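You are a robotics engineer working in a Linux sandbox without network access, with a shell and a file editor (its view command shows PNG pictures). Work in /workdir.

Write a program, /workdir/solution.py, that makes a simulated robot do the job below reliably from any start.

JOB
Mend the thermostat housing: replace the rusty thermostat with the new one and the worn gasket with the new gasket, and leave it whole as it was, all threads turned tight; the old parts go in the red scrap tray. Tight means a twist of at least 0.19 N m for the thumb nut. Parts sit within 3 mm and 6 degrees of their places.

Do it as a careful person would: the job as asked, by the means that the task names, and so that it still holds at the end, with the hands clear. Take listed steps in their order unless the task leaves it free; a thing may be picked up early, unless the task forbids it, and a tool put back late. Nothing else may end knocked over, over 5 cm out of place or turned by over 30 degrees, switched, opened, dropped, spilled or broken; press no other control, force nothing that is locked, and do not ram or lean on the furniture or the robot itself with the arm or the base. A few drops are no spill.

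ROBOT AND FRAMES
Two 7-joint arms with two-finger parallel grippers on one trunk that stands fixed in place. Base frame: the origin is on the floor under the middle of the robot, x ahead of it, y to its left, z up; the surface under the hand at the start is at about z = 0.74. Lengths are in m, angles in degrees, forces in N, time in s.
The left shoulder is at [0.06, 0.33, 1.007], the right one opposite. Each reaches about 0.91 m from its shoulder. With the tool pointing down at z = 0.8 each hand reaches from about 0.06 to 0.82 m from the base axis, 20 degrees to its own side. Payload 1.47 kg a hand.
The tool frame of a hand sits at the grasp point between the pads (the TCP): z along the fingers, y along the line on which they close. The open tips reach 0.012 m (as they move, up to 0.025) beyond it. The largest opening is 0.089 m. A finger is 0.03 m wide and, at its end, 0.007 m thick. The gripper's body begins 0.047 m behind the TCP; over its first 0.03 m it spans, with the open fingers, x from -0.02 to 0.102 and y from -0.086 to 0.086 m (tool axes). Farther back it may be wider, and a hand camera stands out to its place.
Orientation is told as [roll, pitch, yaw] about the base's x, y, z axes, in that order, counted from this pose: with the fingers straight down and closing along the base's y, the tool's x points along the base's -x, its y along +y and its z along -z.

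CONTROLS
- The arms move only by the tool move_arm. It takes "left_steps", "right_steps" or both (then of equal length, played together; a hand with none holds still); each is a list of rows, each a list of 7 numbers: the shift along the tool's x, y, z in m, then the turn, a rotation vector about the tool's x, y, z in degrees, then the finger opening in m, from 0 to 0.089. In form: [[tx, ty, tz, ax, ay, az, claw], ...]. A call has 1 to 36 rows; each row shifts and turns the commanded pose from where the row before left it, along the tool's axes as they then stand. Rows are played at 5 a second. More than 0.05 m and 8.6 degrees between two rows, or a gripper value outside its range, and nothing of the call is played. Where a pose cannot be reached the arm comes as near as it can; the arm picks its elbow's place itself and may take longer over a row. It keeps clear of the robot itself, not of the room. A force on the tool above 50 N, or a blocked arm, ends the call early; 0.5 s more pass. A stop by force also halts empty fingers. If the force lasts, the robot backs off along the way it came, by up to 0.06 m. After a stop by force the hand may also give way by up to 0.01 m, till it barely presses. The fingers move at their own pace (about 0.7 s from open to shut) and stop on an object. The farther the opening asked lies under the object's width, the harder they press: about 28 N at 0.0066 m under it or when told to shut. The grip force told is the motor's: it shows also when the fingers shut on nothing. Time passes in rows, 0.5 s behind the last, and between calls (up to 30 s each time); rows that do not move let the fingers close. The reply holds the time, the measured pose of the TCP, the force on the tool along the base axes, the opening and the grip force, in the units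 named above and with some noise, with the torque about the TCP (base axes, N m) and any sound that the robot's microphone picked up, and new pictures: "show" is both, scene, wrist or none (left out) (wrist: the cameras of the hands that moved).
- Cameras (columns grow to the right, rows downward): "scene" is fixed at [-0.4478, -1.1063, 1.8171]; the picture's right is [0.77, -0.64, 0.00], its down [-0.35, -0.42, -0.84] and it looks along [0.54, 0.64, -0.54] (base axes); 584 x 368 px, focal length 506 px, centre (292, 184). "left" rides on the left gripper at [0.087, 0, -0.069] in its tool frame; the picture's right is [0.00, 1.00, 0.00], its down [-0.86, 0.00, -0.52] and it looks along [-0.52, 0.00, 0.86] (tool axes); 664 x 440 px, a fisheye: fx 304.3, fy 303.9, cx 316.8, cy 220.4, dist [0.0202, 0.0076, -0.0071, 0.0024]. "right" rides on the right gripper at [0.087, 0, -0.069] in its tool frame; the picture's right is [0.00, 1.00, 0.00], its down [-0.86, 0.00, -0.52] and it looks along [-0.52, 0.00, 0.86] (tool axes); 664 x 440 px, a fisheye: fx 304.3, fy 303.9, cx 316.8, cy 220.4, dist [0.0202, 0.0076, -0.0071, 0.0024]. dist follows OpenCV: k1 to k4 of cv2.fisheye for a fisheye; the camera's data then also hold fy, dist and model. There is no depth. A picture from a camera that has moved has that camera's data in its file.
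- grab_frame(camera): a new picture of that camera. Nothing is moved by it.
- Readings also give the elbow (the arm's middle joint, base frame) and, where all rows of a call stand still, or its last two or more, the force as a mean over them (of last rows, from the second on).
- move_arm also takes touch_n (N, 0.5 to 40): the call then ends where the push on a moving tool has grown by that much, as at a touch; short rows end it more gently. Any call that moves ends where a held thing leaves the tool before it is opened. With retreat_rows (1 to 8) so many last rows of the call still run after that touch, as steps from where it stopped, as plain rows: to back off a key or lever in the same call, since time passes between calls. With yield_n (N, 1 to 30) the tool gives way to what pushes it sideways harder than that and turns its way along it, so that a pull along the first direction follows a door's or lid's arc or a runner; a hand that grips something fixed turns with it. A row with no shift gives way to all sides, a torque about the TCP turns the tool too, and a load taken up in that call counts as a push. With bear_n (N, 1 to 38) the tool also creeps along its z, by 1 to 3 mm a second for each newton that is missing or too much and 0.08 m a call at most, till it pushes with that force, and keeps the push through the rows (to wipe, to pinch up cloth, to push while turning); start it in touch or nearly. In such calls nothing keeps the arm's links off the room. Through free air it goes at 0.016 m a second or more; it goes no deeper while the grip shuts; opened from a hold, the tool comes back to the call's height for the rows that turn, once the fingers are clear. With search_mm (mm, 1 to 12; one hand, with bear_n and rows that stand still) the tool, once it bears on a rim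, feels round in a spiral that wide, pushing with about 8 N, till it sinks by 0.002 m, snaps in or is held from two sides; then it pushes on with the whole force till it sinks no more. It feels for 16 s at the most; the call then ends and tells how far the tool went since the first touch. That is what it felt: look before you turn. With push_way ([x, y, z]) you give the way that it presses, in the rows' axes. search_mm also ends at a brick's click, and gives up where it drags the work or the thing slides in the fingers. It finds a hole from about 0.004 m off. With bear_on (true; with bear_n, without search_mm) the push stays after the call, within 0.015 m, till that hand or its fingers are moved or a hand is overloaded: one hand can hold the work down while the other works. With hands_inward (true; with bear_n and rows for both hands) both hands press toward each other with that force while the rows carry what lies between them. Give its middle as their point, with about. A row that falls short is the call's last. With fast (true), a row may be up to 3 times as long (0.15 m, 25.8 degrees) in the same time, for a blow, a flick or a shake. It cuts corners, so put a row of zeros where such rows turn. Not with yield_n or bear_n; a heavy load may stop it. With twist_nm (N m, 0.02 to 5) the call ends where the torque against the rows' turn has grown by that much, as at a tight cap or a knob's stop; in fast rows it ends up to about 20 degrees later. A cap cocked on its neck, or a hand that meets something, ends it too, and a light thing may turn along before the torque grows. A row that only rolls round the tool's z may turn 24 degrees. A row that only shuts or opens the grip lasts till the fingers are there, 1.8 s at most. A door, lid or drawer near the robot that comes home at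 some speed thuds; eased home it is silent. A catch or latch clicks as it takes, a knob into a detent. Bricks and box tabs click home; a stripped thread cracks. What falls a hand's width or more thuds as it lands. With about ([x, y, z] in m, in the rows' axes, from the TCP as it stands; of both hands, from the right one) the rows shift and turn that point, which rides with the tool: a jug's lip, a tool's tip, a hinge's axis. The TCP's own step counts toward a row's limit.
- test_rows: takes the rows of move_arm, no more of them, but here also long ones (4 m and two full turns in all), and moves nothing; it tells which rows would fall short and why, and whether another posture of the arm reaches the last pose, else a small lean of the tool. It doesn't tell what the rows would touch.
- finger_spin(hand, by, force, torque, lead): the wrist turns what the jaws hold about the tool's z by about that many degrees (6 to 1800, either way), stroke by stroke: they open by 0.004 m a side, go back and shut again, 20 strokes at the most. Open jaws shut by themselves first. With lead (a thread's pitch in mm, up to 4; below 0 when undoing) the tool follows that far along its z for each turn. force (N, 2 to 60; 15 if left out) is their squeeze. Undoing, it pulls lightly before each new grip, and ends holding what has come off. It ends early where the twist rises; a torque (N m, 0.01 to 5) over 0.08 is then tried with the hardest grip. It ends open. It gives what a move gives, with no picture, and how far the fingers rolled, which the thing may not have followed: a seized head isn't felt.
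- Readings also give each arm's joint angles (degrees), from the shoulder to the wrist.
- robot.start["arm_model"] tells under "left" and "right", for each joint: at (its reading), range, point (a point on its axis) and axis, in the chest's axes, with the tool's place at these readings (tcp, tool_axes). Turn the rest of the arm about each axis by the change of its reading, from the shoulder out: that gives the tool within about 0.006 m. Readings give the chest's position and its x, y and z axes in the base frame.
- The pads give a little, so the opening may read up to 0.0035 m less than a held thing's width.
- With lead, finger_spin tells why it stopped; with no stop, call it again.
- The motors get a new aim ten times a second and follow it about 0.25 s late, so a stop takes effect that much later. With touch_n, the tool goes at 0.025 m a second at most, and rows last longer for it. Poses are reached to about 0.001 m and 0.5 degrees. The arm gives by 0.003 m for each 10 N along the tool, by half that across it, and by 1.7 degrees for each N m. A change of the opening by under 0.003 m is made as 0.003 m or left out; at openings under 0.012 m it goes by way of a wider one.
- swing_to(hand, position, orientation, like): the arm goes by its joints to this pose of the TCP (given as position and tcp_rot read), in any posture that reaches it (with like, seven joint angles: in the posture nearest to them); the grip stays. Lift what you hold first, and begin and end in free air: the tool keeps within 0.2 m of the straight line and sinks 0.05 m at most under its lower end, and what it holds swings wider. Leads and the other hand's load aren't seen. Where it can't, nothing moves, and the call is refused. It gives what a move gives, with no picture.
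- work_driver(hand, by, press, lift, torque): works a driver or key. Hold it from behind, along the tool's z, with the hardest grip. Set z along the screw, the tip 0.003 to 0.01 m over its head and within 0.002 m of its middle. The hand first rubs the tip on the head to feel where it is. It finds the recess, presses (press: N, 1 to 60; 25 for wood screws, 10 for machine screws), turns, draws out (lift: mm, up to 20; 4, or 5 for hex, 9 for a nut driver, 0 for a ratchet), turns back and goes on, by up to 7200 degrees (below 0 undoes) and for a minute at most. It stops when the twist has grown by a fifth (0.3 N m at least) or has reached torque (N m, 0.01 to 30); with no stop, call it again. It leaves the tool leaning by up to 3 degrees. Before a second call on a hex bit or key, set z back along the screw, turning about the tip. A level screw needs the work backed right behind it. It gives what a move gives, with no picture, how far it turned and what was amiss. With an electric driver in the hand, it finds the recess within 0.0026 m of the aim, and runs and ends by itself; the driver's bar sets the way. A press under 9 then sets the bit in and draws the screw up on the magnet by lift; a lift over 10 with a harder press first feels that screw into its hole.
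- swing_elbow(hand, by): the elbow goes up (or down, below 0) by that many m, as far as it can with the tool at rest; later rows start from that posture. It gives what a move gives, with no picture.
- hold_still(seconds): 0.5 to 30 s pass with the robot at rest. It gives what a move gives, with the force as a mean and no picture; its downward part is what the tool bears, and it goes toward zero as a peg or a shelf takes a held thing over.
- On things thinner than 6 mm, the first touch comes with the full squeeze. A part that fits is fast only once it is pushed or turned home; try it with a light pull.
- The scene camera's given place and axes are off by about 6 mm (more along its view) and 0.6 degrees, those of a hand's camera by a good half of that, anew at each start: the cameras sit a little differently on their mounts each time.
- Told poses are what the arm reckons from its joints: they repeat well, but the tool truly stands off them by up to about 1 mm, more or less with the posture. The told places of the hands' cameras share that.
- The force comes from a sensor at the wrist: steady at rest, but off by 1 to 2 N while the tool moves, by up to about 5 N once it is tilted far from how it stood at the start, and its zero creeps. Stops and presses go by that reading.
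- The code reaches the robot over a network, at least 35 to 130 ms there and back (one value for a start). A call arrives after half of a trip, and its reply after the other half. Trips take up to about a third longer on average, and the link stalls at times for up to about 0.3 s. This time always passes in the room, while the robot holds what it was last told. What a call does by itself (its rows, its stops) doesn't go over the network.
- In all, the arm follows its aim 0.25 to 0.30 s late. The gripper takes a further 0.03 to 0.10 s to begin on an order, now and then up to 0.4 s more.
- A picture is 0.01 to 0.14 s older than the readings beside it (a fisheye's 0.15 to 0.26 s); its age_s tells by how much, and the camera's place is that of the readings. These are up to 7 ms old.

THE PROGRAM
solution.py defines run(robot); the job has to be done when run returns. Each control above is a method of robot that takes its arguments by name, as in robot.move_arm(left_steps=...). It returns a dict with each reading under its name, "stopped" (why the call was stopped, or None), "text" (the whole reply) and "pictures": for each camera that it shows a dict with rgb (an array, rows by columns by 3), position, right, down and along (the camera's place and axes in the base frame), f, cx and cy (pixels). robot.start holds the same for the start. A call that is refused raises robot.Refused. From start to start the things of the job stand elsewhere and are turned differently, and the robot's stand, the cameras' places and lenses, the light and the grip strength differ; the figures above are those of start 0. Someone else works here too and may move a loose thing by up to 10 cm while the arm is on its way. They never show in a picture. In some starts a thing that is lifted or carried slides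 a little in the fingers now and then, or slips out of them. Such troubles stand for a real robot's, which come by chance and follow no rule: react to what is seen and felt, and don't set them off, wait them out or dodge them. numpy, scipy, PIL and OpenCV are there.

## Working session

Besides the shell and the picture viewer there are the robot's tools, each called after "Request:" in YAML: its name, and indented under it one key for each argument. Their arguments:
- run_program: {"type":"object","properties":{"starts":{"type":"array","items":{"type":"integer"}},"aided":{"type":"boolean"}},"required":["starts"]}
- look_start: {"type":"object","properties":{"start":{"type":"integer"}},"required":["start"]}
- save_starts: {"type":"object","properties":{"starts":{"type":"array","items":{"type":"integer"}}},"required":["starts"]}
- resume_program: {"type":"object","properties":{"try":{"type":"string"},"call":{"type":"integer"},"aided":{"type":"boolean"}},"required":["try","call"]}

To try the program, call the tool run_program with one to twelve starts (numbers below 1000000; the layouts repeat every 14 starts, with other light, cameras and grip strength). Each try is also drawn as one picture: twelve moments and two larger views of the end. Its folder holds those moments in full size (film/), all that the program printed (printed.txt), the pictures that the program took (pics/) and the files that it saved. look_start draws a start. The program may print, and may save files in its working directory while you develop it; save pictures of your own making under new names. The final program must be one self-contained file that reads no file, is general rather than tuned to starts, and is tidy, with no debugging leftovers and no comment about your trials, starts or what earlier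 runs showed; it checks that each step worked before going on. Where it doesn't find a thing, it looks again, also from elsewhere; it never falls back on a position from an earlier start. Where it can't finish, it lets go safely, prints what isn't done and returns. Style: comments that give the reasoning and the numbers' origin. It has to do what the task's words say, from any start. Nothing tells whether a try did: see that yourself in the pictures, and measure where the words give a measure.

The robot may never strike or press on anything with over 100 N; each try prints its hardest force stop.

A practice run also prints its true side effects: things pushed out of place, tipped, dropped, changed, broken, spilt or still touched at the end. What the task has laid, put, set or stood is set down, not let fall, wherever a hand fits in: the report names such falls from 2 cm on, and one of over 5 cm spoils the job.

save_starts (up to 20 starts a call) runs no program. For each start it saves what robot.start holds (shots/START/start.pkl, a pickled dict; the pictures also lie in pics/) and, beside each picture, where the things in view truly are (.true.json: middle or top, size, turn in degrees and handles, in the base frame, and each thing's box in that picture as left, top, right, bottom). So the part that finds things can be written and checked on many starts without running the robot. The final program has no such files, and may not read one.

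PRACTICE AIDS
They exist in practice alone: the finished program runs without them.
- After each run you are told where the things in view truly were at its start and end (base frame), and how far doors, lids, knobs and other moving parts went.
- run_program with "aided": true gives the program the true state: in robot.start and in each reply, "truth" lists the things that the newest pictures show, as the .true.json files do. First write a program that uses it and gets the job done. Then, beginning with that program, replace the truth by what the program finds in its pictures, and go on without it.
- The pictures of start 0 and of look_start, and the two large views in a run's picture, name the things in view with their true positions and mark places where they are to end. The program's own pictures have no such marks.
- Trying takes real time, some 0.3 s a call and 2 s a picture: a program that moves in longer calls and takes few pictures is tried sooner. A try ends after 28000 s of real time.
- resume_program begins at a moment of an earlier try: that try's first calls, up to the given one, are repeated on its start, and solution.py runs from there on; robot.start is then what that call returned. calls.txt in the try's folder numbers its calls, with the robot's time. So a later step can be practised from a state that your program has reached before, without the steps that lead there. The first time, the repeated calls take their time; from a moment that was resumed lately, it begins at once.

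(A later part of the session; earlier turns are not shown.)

```bash
cd /workdir/dev; ls; ls src; cat /tmp/bash_jobs.1000/88749e8a1abe/rc 2>/dev/null; wc -l /tmp/t51a.txt /tmp/t51b.txt; diff -r src src_bak6
```

```text
base.py
build.sh
devtail.py
dims.py
dv.py
e1.py
e2.py
e3.py
e4.py
e5.py
e6.py
e7.py
ed.py
fake.py
geo.py
lg.sh
lib.py
lib_old.py
maps.py
margins.py
mc.py
mk.sh
mkres.py
mont.py
mounts.pkl
old
src
src_bak1
src_bak2
src_bak3
src_bak4
src_bak5
src_bak6
t1.py
t10.py
t11.py
t12.py
t13.py
t14.py
t15.py
t16.py
t17.py
t18.py
t19.py
t2.py
t20.py
t21.py
t22.py
t23.py
t24.py
t25.py
t26.py
t27.py
t28.py
t3.py
t30.py
t31.py
t32.py
t33.py
t34.py
t35.py
t4.py
t40.py
t41.py
t42.py
t43.py
t44.py
t45.py
t46.py
t47.py
t48.py
t49.py
t5.py
t50.py
t51.py
t6.py
t7.py
t8.py
t9.py
00_head.py
10_shapes.py
15_models.py
17_gripper.py
20_view.py
25_fit.py
30_hand.py
35_parts.py
40_bench.py
45_moves.py
50_job.py
90_run.py
  24 /tmp/t51a.txt
  24 /tmp/t51b.txt
  48 total
diff -r src/25_fit.py src_bak6/25_fit.py
92,105d91
< def tumble(shape, places, views, most=30):
<     """The likeliest poses of a shape whose origin is near one of places, turned any way.
< 
<     Of 1500 random turns, one is nearly always within 20 degrees of the true one."""
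<     found = []
<     for axes in Rotation.random(1500, RANDOM).as_matrix():
<         frames = np.tile(pose(axes=axes), (60 * len(places), 1, 1))
<         frames[:, :3, 3] = RANDOM.normal(np.tile(places, (60, 1)), 0.01)
<         score = sum(likeness(view, visible_edges(shape, frames[0], view, most=80), frames, shape.radius / 12)
<                     for view in views)
<         found.append((score.max(), frames[score.argmax()]))
<     return [frame for _, frame in sorted(found, key=lambda pair: -pair[0])[:most]]
< 
< 
diff -r src/40_bench.py src_bak6/40_bench.py
88,92c88,89
<         # Only the part's own edges count as sunk, since a stud may reach into its hollow.
<         height, edges = part.underside(frame) - BENCH, carry_points(frame, part.shape.wire)
<         sunk = min([height] + [shape.gap(carry_points(inverse(where), edges))
<                                for shape, where in self.others(self.tray, *self.parts)])
<         afloat = min(height, clearance(part.shape, frame, self.others(part)))
---
>         sunk, afloat = (min(part.underside(frame) - BENCH, clearance(part.shape, frame, things))
>                         for things in (self.others(self.tray, *self.parts), self.others(part)))
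116,117c113,114
<     def fit_lost(self, part, views, middle, reach, hints=()):
<         """A lost part may stand or lie any way round. Near the housing it may be on top, or hang on a stud.
---
>     def fit_lost(self, part, views, middle, reach):
>         """A lost part may stand, or lie any way round; one lost over the housing may be on top of it.
121,122c118,119
<         frames = [*hints] + [frame for view in views for rests in (part.rests, part.fallen_rests())
<                              for frame in self.guesses(part, rests, view, middle, reach)]
---
>         frames = [frame for view in views for rests in (part.rests, part.fallen_rests())
>                   for frame in self.guesses(part, rests, view, middle, reach)]
127,129d123
<         if np.linalg.norm((middle - self.housing.middle())[:2]) < 0.15:
<             flange = np.array([(0, y, 60) for y in (0, -STUD, STUD)]) * MM
<             frames += tumble(part.shape, carry_points(self.housing.frame, flange), views)
diff -r src/50_job.py src_bak6/50_job.py
46d45
<         grid += [bench.housing.middle()] if thing in bench.parts else []
56,57c55
<                     views = self.look_round(middle, 0.08 + thing.shape.radius)
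<                     fit = bench.fit_lost(thing, views, middle, 0.04, [fit.frame])
---
>                     fit = bench.fit_lost(thing, self.look_round(middle, 0.08 + thing.shape.radius), middle, 0.04)
```

```bash
cd /workdir/dev; cat t51.py; cat t50.py; cat /tmp/t51a.txt | head -100
```

```text
"""replay the first looks of every saved search for a lost part, old against new code"""
from dv import *
import re,lib_old
cases=[]
for f in sorted(glob.glob('/workdir/runs/03[0-79]_start*/log.txt')):
    run=f.split('/')[3]; L=open(f).read().split('\n')
    for i,l in enumerate(L):
        if l.startswith('FIND') and l[5:] not in('housing','leaflet','scrap tray'):
            pics=[]
            for m in L[i+1:]:
                if re.match('PICK|FIND|STAND|END|CHECK|!!!',m) or len(pics)==4: break
                r=re.match(r'\s+(\d+)\s+[\d.]+ (.) .*show=wrist',m)
                if r: pics.append('%s/%03d%s'%(run,int(r[1]),r[2]))
            if len(pics)>=2: cases.append((l[5:],pics))
k0,n=int(sys.argv[1]),int(sys.argv[2]); print(len(cases))
for name,pics in cases[k0::n]:
    for stage,pp in enumerate((pics[:2],pics[2:4])):
        if len(pp)<2: continue
        views=[lj(p) for p in pp]
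        if views[0].truth is None: continue
        b=benchof(views[0]); H=b.housing.middle()
        # where the two tools point
        A=sum(np.eye(3)-np.outer(v.tool[:3,2],v.tool[:3,2]) for v in views)
        v=views[0]; middle=v.tool[:3,3]+v.tool[:3,2]*(v.tool[2,3]-BENCH-0.02*stage)/-v.tool[2,2]
        if np.linalg.norm((middle-H)[:2])>0.15: continue
        others=[t.middle() for t in b.nuts if t.name!=name and t.frame is not None]
        T=[t for v in views for t in tru(v,'thumb nut' if 'nut' in name else name) if not any(np.linalg.norm(o-t['centre'])<0.01 for o in others) or 'nut' not in name]
        out=[]
        for M in(lib_old,lib):
            b=M.Bench()
            for t in b.things: t.frame=views[0].frames.get(t.name)
            p=next(t for t in b.things if t.name==name); p.frame=None; t0=time.time()
            fit=b.fit_lost(p,views,middle,0.04 if stage else 0.22)
            e=np.linalg.norm(carry_points(fit.frame,p.shape.middle)-T[0]['centre'])*1e3 if T and fit.frame is not None else np.nan
            out.append('s%.2f err %3.0f tilt %3.0f %2.0fs'%(fit.score/p.bar,e,tilt_of(fit.frame) if fit.frame is not None else -1,time.time()-t0))
        print('%-20s %-17s'%(pp[0],name),stage,'z %.0f tilt %3.0f'%(T[0]['centre'][2]*1e3,T[0]['tilt']) if T else 'no truth      ',' | '.join(out),flush=True)
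from dv import *
cases=[('039_start251',('149r','151r'),'water outlet'),('039_start251',('153r','155r'),'water outlet'),('039_start243',('178l','180l'),'worn gasket'),('039_start243',('182l','184l'),'worn gasket'),('039_start248',('231l','233l'),'worn gasket'),('039_start248',('239l','241l'),'worn gasket')]
ims=[]
for run,fs,name in cases:
    views=[lj(run+'/'+f) for f in fs]; b=benchof(views[0]); p=b.by[name]; p.frame=None
    T=[t for v in views for t in tru(v,name)][0]
    places=carry_points(b.housing.frame,np.array([(0,y,58) for y in(0,-STUD,STUD)])*MM)
    for rep in range(2):
        t0=time.time(); fr=tumble(p.shape,places,views); t1=time.time()
        err=lambda f:np.linalg.norm(carry_points(f,p.shape.middle)-T['centre'])*1e3
        print(run,fs,'%.0fs'%(t1-t0),' '.join('%.0f/%.0f'%(err(f),tilt_of(f)) for f in fr),'true tilt',T['tilt'])
        for spread in (ASKEW,ASKEW/2): fr=[settle(p.shape,f,views,spread,b.others(p)) for f in fr]
        fits=[refine(p.shape,f,views,ASKEW/2,b.others(p)) for f in fr]
        print('     %.0fs'%(time.time()-t1),' '.join('%.0f/%.0f s%.2f|'%(err(f.frame),tilt_of(f.frame),f.score) for f in fits))
    best=max(fits,key=lambda f:f.score); ims+=[overlay(v,[(p.shape,best.frame)],2,90) for v in views]
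sheet(ims,4)
177
030_start1/125r      right thumb nut   1 z 760 tilt 147 s1.14 err   1 tilt 149  3s | s1.14 err   1 tilt 149 15s
030_start1/192r      water outlet      0 z 779 tilt  83 s1.10 err   1 tilt  83 12s | s1.09 err 265 tilt 177 28s
031_start0/165l      water outlet      0 z 855 tilt   0 s0.99 err   1 tilt   0 11s | s0.98 err   1 tilt   0 28s
031_start0/169l      water outlet      1 z 855 tilt   0 s1.00 err   1 tilt   0  6s | s1.00 err   1 tilt   0 24s
031_start0/230l      worn gasket       0 z 755 tilt   1 s1.45 err   1 tilt   1  6s | s1.45 err   1 tilt   1 23s
031_start0/234l      worn gasket       1 z 755 tilt   1 s1.36 err   1 tilt   2  6s | s1.36 err   1 tilt   1 22s
031_start0/257l      worn gasket       0 z 750 tilt   5 s1.34 err   1 tilt   3  6s | s1.33 err   1 tilt   4 22s
031_start0/261l      worn gasket       1 z 750 tilt   5 s1.32 err   0 tilt   5  5s | s1.32 err   0 tilt   5 22s
031_start0/273l      worn gasket       0 z 750 tilt   5 s1.37 err   1 tilt   5  6s | s1.37 err   1 tilt   5 22s
031_start0/277l      worn gasket       1 z 750 tilt   5 s1.33 err   1 tilt   5  5s | s1.35 err   1 tilt   5 22s
031_start0/289l      worn gasket       0 z 750 tilt   5 s1.39 err   1 tilt   5  6s | s1.36 err   1 tilt   5 22s
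031_start0/293l      worn gasket       1 z 750 tilt   5 s1.33 err   0 tilt   4  5s | s1.33 err   1 tilt   5 21s
031_start0/305l      worn gasket       0 z 750 tilt   5 s1.34 err   1 tilt   6  6s | s1.33 err   1 tilt   6 22s
031_start0/309l      worn gasket       1 z 750 tilt   5 s1.36 err   0 tilt   5  5s | s1.37 err   0 tilt   5 20s
031_start0/321l      worn gasket       0 z 750 tilt   5 s1.37 err   1 tilt   5  6s | s1.37 err   1 tilt   5 24s
031_start0/325l      worn gasket       1 z 750 tilt   5 s1.31 err   0 tilt   4  7s | s1.32 err   0 tilt   4 25s
031_start10/141l     water outlet      1 z 787 tilt   0 s1.52 err   1 tilt   0  5s | s1.50 err   1 tilt   0 21s
031_start10/203l     rusty thermostat  0 z 798 tilt   0 s1.18 err   3 tilt   6 11s | s1.18 err   3 tilt   6 28s
031_start10/207l     rusty thermostat  1 z 798 tilt   0 s1.12 err   1 tilt   0  1s | s1.12 err   1 tilt   0 17s
031_start11/064l     left thumb nut    0 z 841 tilt   0 s1.01 err   1 tilt   1  5s | s1.09 err   5 tilt  28 17s
031_start11/068l     left thumb nut    1 z 841 tilt   0 s0.98 err   1 tilt   1  3s | s1.11 err   4 tilt  25 16s
031_start11/123l     left thumb nut    0 z 752 tilt  80 s1.21 err   0 tilt  80  6s | s1.19 err   0 tilt  79 17s
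031_start11/127l     left thumb nut    1 z 752 tilt  80 s1.25 err   0 tilt  79  3s | s1.27 err   1 tilt  82 16s
```

```bash
cd /workdir/dev; cat src/40_bench.py; cat src/25_fit.py
```

```text
# ---------------------------------------------------------------------------
# What is known of the bench
# ---------------------------------------------------------------------------

CELL = 0.01
CLUTTER = 0.033  # the other things that lie about are no higher than this
ASKEW = spread_of(5, 5, 12, 12)


class Bench:
    """Where the things of the job are, and where the bench top is bare."""

    def __init__(self):
        self.housing = Thing("housing", HOUSING, "black", 180, 8, spread_of(8, 0, 0, 5), 0.4)
        self.leaflet = Thing("leaflet", LEAFLET, "grey", 360, 8, spread_of(20, 0, 0, 5), 0.5)
        # It faces the robot from the back of the bench; the floor in front is as grey as it is.
        self.leaflet.rests, self.leaflet.beyond = [spun(yaw) for yaw in range(-60, 61, 8)], 0.5
        self.tray = Thing("scrap tray", TRAY, "red", 180, 8, spread_of(8, 0, 0, 5), 0.6, TRAY_WALLS)
        self.nuts, self.outlet = [Nut(1), Nut(-1)], Outlet()
        self.old_gasket, self.new_gasket = Gasket("worn gasket", "rust"), Gasket("new gasket", "blue")
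        self.old_thermostat = Thermostat("rusty thermostat", "rust", "rust")
        self.new_thermostat = Thermostat("new thermostat", "grey", "brass")
        self.parts = [*self.nuts, self.outlet, self.old_gasket, self.new_gasket,
                      self.old_thermostat, self.new_thermostat]
        self.things = [self.housing, self.leaflet, self.tray, *self.parts]
        # A map of all that the arms reach: 1 is bare, 0 is taken, 0.5 has not been seen.
        xs, ys = np.meshgrid(np.arange(0.15, 1.05, CELL), np.arange(-0.9, 0.9, CELL), indexing="ij")
        self.cells = np.stack([xs, ys, np.full_like(xs, BENCH)], -1)
        self.bare = np.full(xs.shape, 0.5)
        self.wall = 0.0  # a wall rises at the bench's left end: the y up to which the top has been seen

    def others(self, *but):
        return [(thing.body, thing.frame) for thing in self.things if thing.frame is not None and thing not in but]

    def cell_of(self, points):
        index = np.round((points - self.cells[0, 0])[..., :2] / CELL).astype(np.int32)
        return np.clip(index, 0, np.array(self.bare.shape, np.int32) - 1)

    def note(self, view):
        """Enter a picture in the map. Far off, low things hide too much behind them."""
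        pixels = view.project(self.cells)
        sight = view.camera()[:3, 3] - self.cells
        seen = (sample(view.clear, pixels) > 0.99) & (unit(sight)[..., 2] > 0.5)
        seen[seen] = ~hidden(self.cells[seen], view, self.others())
        self.bare[seen] = sample(view.colours["bench"], pixels)[seen]
        self.wall = self.cells[0, (self.bare > 0.7).sum(0) >= 5, 1].max(initial=self.wall)

    def clutter_under(self, points):
        """Of the points that are low enough to meet clutter, the share that is not over bare bench."""
        low = points[points[:, 2] < BENCH + CLUTTER]
        return 1 - self.bare[tuple(self.cell_of(low).T)].mean() if len(low) else 0

    def room_for(self, part):
        """For each cell, the gap that the part would have all round if it stood there."""
        free = (self.bare > 0.7).astype(np.uint8)
        for shape, frame in self.others(part):
            cv2.fillConvexPoly(free, cv2.convexHull(self.cell_of(carry_points(frame, shape.points))[:, ::-1].copy()), 0)
        radius = np.linalg.norm(part.shape.points[:, :2], axis=1).max()
        return (cv2.distanceTransform(free, cv2.DIST_L2, 5) - 1) * CELL - radius

    def spots(self, part, near):
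        """Bare places for a part, the nearest first.

        A gap of 5 cm for the fingers is worth a detour, and so is keeping away from
        the front edge, over which a part that slips might roll."""
        room = self.room_for(part)
        cost = (np.linalg.norm((self.cells - near)[..., :2], axis=-1) + 4 * np.maximum(0.05 - room, 0)
                + 2 * np.maximum(self.housing.middle()[0] - 0.18 - self.cells[..., 0], 0))
        cost[room < 0.012] = np.inf
        while np.isfinite(cost.min()):
            spot = self.cells[np.unravel_index(cost.argmin(), cost.shape)]
            cost[np.linalg.norm(self.cells - spot, axis=-1) < 0.03] = np.inf
            yield spot

    def doubt(self, part, frame):
        """What comes off a fit's score where a part could not well lie.

        It cannot be where its twin is (the other nut, say), nor sunk in the bench, the housing
        or the leaflet. Afloat it may still rest on some clutter, so that counts for little."""
        twins = [twin for twin in self.parts
                 if type(twin) is type(part) and twin is not part and twin.frame is not None]
        if any(np.linalg.norm(carry_points(frame, part.shape.middle) - twin.middle()) < 0.01 for twin in twins):
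            return 1
        if self.housing.frame is not None and apart(frame, self.seat_of(part))[0] < 0.03:
            return 0  # the shapes do not tell a bore from solid metal
        # Only the part's own edges count as sunk, since a stud may reach into its hollow.
        height, edges = part.underside(frame) - BENCH, carry_points(frame, part.shape.wire)
        sunk = min([height] + [shape.gap(carry_points(inverse(where), edges))
                               for shape, where in self.others(self.tray, *self.parts)])
        afloat = min(height, clearance(part.shape, frame, self.others(part)))
        return 0.4 * ramp(-sunk, 3 * MM, 10 * MM) + 0.08 * ramp(afloat, 3 * MM, 7 * MM)

    def best_fit(self, thing, frames, views, spread, about=None):
        """The best of the fits from frames. A part that is held is fitted `about` the pads."""
        fits = [refine(thing.shape, frame, views, spread, self.others(thing), about) for frame in frames]
        if thing in self.parts and about is None:
            fits = [Fit(frame, score - self.doubt(thing, frame)) for frame, score in fits]
        return max(fits, key=lambda fit: fit.score, default=Fit(thing.frame, 0))

    def guesses(self, thing, rests, view, middle, reach):
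        xs, ys = (max(middle[0] - reach, thing.beyond), middle[0] + reach), (middle[1] - reach, middle[1] + reach)
        return scan(thing.shape, thing.colour, rests, view, xs, ys, self.others(thing))

    def fit_upright(self, thing, views, middle, reach):
        frames = [settle(thing.shape, frame, [view], thing.spread, self.others(thing)) for view in views
                  for frame in self.guesses(thing, thing.rests, view, middle, reach)]
        return self.best_fit(thing, frames, views, thing.spread)

    def fit_askew(self, part, frames, views):
        for spread in (ASKEW, ASKEW / 2):
            frames = [settle(part.shape, frame, views, spread, self.others(part)) for frame in frames]
        return self.best_fit(part, frames, views, ASKEW / 2)

    def fit_lost(self, part, views, middle, reach, hints=()):
        """A lost part may stand or lie any way round. Near the housing it may be on top, or hang on a stud.

        With more freedom any fit gets a little better, so a fallen pose has to be clearly so."""
        fits = [self.fit_upright(part, views, middle, reach)]
        frames = [*hints] + [frame for view in views for rests in (part.rests, part.fallen_rests())
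                             for frame in self.guesses(part, rests, view, middle, reach)]
        seat = self.seat_of(part)
        if np.linalg.norm(middle[:2] - seat[:2, 3]) < 0.06:
            fits.append(self.best_fit(part, [seat], views, spread_of(0.5, 0.3, 0, 10)))
            frames += [shifted(seat, Z * height * MM) for height in (5, 10, 15, 20)]
        if np.linalg.norm((middle - self.housing.middle())[:2]) < 0.15:
            flange = np.array([(0, y, 60) for y in (0, -STUD, STUD)]) * MM
            frames += tumble(part.shape, carry_points(self.housing.frame, flange), views)
        plain, askew = max(fits, key=lambda fit: fit.score), self.fit_askew(part, frames, views)
        return askew if askew.score > plain.score + 0.05 else plain

    def search(self, thing, views, middle=(0.6, 0), reach=0.7):
        """Look for a thing all over the pictures; True if it was found."""
        fit = self.fit_upright(thing, views, middle, reach)
        if fit.score >= thing.bar:
            thing.frame = fit.frame
        return fit.score >= thing.bar

    def track(self, thing, view, spread=None, about=None):
        """Find a thing again at or near its known pose; True if it is there.

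        Most likely it is just where it should be. That reading is given up only for
        a clearly better one. It needs less proof than a search, the least for a part in
        the housing or on its head, of which little stands out against the bench."""
        spread = thing.spread if spread is None else spread
        near = self.best_fit(thing, [thing.frame], [view], spread * (0.4, 0.4, 0.4, 0.1, 0.1, 0.4), about)
        rough = settle(thing.shape, thing.frame, [view], spread, self.others(thing), about)
        far = self.best_fit(thing, [thing.frame, rough], [view], spread, about)
        fit = near if near.score > far.score - 0.04 else far
        faint = fit is near and thing in self.parts and (self.seated(thing) or fallen(thing.frame))
        bar = thing.bar * (0.6 if faint else 0.8)
        if fit.score >= bar:
            thing.frame = fit.frame
        return fit.score >= bar

    def confirm(self, thing, view, spread=None):
        """Check a loose thing in a fresh picture. Someone may have moved it by up to 10 cm."""
        if not (self.track(thing, view, spread) or self.search(thing, [view], thing.middle(), 0.14)):
            thing.lose()
            raise Mishap(f"the {thing.name} is not where it was")

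    def assemble(self, frame):
        """Note the housing as it is at first, with the old parts in it."""
        self.housing.frame = frame
        for part in (*self.nuts, self.outlet, self.old_gasket, self.old_thermostat):
            part.frame = self.seat_of(part)

    def seat_of(self, part):
        return self.housing.frame @ part.seat

    def seated(self, part):
        """In its place, to a little less than the job's 3 mm and 6 degrees."""
        if part.frame is None:
            return False
        middle = pose(part.shape.middle)
        misses = [apart(part.frame @ middle, seat @ middle) for seat in part.alike(self.seat_of(part))]
        return any(shift < 2 * MM and (angle < 4 or isinstance(part, Nut)) for shift, angle in misses)

    def laid_aside(self, part):
        return not fallen(part.frame) and part.underside(part.frame) < BENCH + 0.02

    def on_stud(self, part):
        miss = (part.frame - self.seat_of(part))[:3, 3]
        return isinstance(part, Nut) and np.linalg.norm(miss[:2]) < 4 * MM and abs(miss[2]) < 12 * MM

    def in_tray(self, part):
        points = carry_points(inverse(self.tray.frame) @ part.frame, part.shape.points)
        return np.all(np.abs(points[:, :2]) < (0.112, 0.077)) and points[:, 2].min() < 0.012


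# ---------------------------------------------------------------------------
# Finding a shape in pictures
# ---------------------------------------------------------------------------

RANDOM = np.random.default_rng(0)


def spread_of(across, up, tilt, yaw):
    """How far off a pose may be (mm, mm, degrees, degrees), as three shifts and three turns."""
    return np.array([across * MM, across * MM, up * MM, tilt, tilt, yaw]) + 1e-9


def hidden(points, view, covers):
    """Which points lie behind one of covers, a list of (shape, frame)."""
    result = np.zeros(len(points), bool)
    for shape, frame in covers:
        back = inverse(frame)
        result |= shape.hides(carry_points(back, points), carry_points(back, view.camera()[:3, 3]))
    return result


def visible_edges(shape, frame, view, covers=(), most=400):
    edges = shape.seen_from(carry_points(inverse(frame), view.camera()[:3, 3]))
    shown = np.flatnonzero(~hidden(carry_points(frame, edges.point), view, covers))
    return pick_edges(edges, RANDOM.permutation(shown)[:most])


def likeness(view, edges, frames, across):
    """For each of frames, how well the picture shows the edges there (at best near 1).

    It compares the places that lie `across` to either side of each edge: the inner
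    one should have the piece's colour, the outer one not, and at least they should
    differ. Each colour counts alike, so that a small brass sleeve is missed as much
    as a big black head."""
    if not len(edges.point):
        return np.zeros(len(frames))
    step = max(across, 1.5 * view.pixel_size(carry_points(frames[0], edges.point[0])))
    inner, outer = (view.project((edges.point + side * step * edges.out) @ frames[:, :3, :3].transpose(0, 2, 1)
                                 + frames[:, None, :3, 3]) for side in (-1, 1))
    weight = sample(view.clear, (inner + outer) / 2) * edges.length
    differ = ramp(np.linalg.norm(sample(view.tone, inner) - sample(view.tone, outer), axis=-1), 0.3, 2)

    def mean(values, which):
        # What is mostly out of sight counts for less.
        return (values * weight[:, which]).sum(1) / np.maximum(weight[:, which].sum(1), 0.5 * edges.length[which].sum())

    scores = []
    for colour in sorted(set(edges.colour[edges.rim])):
        which = edges.rim & (edges.colour == colour)
        inside, outside = (sample(view.colours[colour], pixels[:, which]) for pixels in (inner, outer))
        scores.append(mean(inside * (1 - outside), which))
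    return 0.7 * np.mean(scores or [0], axis=0) + 0.3 * mean(differ, slice(None))


def scan(shape, colour, rests, view, xs, ys, covers=(), most=4):
    """The likeliest poses of a shape within the ranges xs and ys, by trying a whole grid.

    rests are the poses that it may have at the origin of the bench."""
    step = shape.radius / 7
    spots = np.stack(np.meshgrid(np.arange(*xs, step), np.arange(*ys, step), [BENCH]), -1).reshape(-1, 3)
    height = Z * np.mean([carry_points(rest, shape.middle)[2] for rest in rests])

    def share(name, middles, probes):
        pixels = view.project(middles[:, None] + level(probes, 0) * shape.radius)
        return (sample(view.colours[name], pixels) * sample(view.clear, pixels)).mean(1)

    # Only spots are tried that show the colour and have some bench or tray round them,
    # or lie on something low, such as the housing's base.
    spots = spots[share(colour, spots + height, np.vstack([ring(0.25, corners=5), ring(0.55, corners=9)])) > 0.1]
    spots = spots[(share("ground", spots, ring(1.15, corners=12)) > 0.2) | hidden(spots, view, covers)]
    spots = spots[~hidden(spots + height, view, covers)]
    # Within a tile the shape is seen from much the same side, so its edges are worked out once.
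    tiles = np.floor(spots[:, :2] / max(0.15, 2 * shape.radius)) @ (1, 1000)
    found = []
    for tile in np.unique(tiles):
        for rest in rests:
            frames = np.tile(rest, ((tiles == tile).sum(), 1, 1))
            frames[:, :3, 3] += spots[tiles == tile]
            edges = visible_edges(shape, frames[len(frames) // 2], view, most=80)
            score = likeness(view, edges, frames, 0.6 * step)
            found += [(score[k], frames[k]) for k in np.argsort(-score)[:3]]
    best = []
    for _, frame in sorted(found, key=lambda pair: -pair[0]):
        gaps = [np.linalg.norm(carry_points(frame - other, shape.points), axis=1).mean() for other in best]
        if len(best) < most and min(gaps, default=1) > 0.4 * shape.radius:
            best.append(frame)
    return best


def tumble(shape, places, views, most=30):
    """The likeliest poses of a shape whose origin is near one of places, turned any way.

    Of 1500 random turns, one is nearly always within 20 degrees of the true one."""
    found = []
    for axes in Rotation.random(1500, RANDOM).as_matrix():
        frames = np.tile(pose(axes=axes), (60 * len(places), 1, 1))
        frames[:, :3, 3] = RANDOM.normal(np.tile(places, (60, 1)), 0.01)
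        score = sum(likeness(view, visible_edges(shape, frames[0], view, most=80), frames, shape.radius / 12)
                    for view in views)
        found.append((score.max(), frames[score.argmax()]))
    return [frame for _, frame in sorted(found, key=lambda pair: -pair[0])[:most]]


def settle(shape, frame, views, spread, covers=(), about=None, rounds=10):
    """The pose near frame that looks best, by a random search that narrows down.

    The spread counts in the axes of `about`, or else in the base's at the shape's middle."""
    about = pose(carry_points(frame, shape.middle)) if about is None else about
    edges = [visible_edges(shape, frame, view, covers, 160) for view in views]
    middle, scatter = np.zeros(6), np.eye(6)
    for _ in range(rounds):
        tries = RANDOM.multivariate_normal(middle, scatter, 200)
        tries[0] = middle
        changes = tries * spread
        frames = np.tile(np.eye(4), (len(tries), 1, 1))
        frames[:, :3, :3] = turn(changes[:, 3:])
        frames[:, :3, 3] = changes[:, :3]
        frames = about @ frames @ inverse(about) @ frame
        across = min(np.std(changes[:, :3], axis=0).max() / 2, shape.radius / 12)
        score = np.mean([likeness(v, e, frames, across) for v, e in zip(views, edges)], axis=0)
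        best = tries[np.argsort(0.003 * (tries ** 2).sum(1) - score)[:20]]
        middle, scatter = best.mean(0), 0.3 * scatter + np.cov(best.T)
    return nudged(frame, middle * spread, about)


Match = namedtuple("Match", "point pixel normal weight length")


def match_edges(shape, frame, view, covers, reach):
    """Look up to reach pixels to both sides of each edge for the true one."""
    edges = visible_edges(shape, frame, view, covers)
    pixels = view.project(carry_points(frame, edges.point))
    normal = view.project(carry_points(frame, edges.point + 0.2 * MM * edges.out)) - pixels
    length = edges.length * np.linalg.norm(normal, axis=1) / (0.2 * MM)
    normal = unit(normal)
    offsets = np.arange(-reach - 1, reach + 1.1, 0.5)
    line = pixels[:, None] + offsets[:, None] * normal[:, None]
    tangent = normal[:, None, ::-1] * (1, -1)
    profile = np.mean([sample(view.light, line + k * tangent) for k in (-1, 0, 1)], axis=0)
    # Scaled so that a step counts as it would in view.tone.
    profile *= 0.23 * (profile.mean(1, keepdims=True) + 1) ** -0.77
    slope = np.linalg.norm(profile[:, 2:] - profile[:, :-2], axis=2)
    offsets, rows = offsets[2:-2], np.arange(len(pixels))
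    peaks = slope[:, 1:-1] * (slope[:, 1:-1] >= np.maximum(slope[:, :-2], slope[:, 2:]))
    # Of two edges, the nearer is taken unless the other is much sharper.
    at = np.argmax(np.sqrt(peaks) * np.exp(-(offsets / reach) ** 2), axis=1)
    before, top, after = (slope[rows, at + k] for k in range(3))
    offset = offsets[at] + 0.25 * np.clip((after - before) / (2 * top - before - after + 1e-6), -1, 1)
    found = pixels + offset[:, None] * normal
    # A crease within 4 pixels of a rim would be mistaken for it.
    to_rim = pixels[:, None] - pixels[edges.rim]
    crowded = (np.abs((to_rim * normal[:, None]).sum(2)) < 4) & (np.linalg.norm(to_rim, axis=2) < 7)
    usable = np.minimum(length, 6) * (sample(view.clear, found) > 0.99) * (edges.rim | ~crowded.any(1))
    return Match(edges.point, found, normal, usable * ramp(peaks[rows, at], 0.15, 0.6), usable)


# The score (0 to 1) is the geometric mean of the likeness and of the share of the
# edges that lie within a pixel of a true one.
Fit = namedtuple("Fit", "frame score")
# The cameras are off by a good half of 6 mm and 0.6 degrees, more along their view.
MOUNT_SPREAD = spread_of(2, 5, 0.25, 0.25)


def refine(shape, frame, views, spread, covers=(), about=None, reaches=(3, 2, 1.5), finger_views=()):
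    """Fit the edges to a fraction of a pixel.

    With finger_views, pictures of the open fingers, the camera's mount is fitted too."""
    about = pose(carry_points(frame, shape.middle)) if about is None else about
    mount = finger_views[0].mount if finger_views else None
    unknown = np.concatenate([np.zeros(6), mount.change / MOUNT_SPREAD if mount else []])

    def sightings(values):
        if mount:
            mount.change = values[6:] * MOUNT_SPREAD
        where = nudged(frame, values[:6] * spread, about)
        return [(shape, where, view, covers) for view in views] + [(FINGERS, v.tool, v, ()) for v in finger_views]

    def misses(values):
        return np.concatenate([((view.project(carry_points(where, match.point)) - match.pixel) * match.normal).sum(1)
                               for (_, where, view, _), match in zip(sightings(values), matches)])

    for reach in reaches:
        matches = [match_edges(*sighting, reach) for sighting in sightings(unknown)]
        weight = np.concatenate([match.weight for match in matches])
        miss = misses(unknown)
        rates = np.array([(misses(unknown + nudge) - miss) / 0.001 for nudge in 0.001 * np.eye(len(unknown))]).T
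        step = np.zeros(len(unknown))
        for _ in range(4):
            # Neighbouring errors are alike, so 20 pixels of edge count as one measurement
            # good to 0.3 pixels. A stray match counts less the farther off it is.
            trust = weight / 20 / 0.3 ** 2 / (1 + ((miss + rates @ step) / (0.5 * reach)) ** 2) ** 2
            step = -np.linalg.solve((rates.T * trust) @ rates + np.eye(len(step)), (rates.T * trust) @ miss + unknown)
        unknown = unknown + step
    quality = (weight * (np.abs(misses(unknown)) < 1)).sum() / (sum(match.length.sum() for match in matches) + 20)
    fitted = nudged(frame, unknown[:6] * spread, about)
    alike = [likeness(view, visible_edges(shape, fitted, view, covers), fitted[None], MM)[0] for view in views]
    return Fit(fitted, np.sqrt(quality * max(alike, default=0)))


def align_camera(view):
    """Correct a camera's mount by where it shows its own open fingers."""
    view.mount.change = np.zeros(6)
    seen = settle(FINGERS, view.tool, [view], spread_of(4, 6, 0, 0), about=view.tool, rounds=14)
    view.mount.change[:3] = view.told[:3, :3].T @ (view.tool - seen)[:3, 3]
    refine(FINGERS, view.tool, [], spread_of(0, 0, 0, 0), reaches=(4, 3, 2, 1.5), finger_views=[view])
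```

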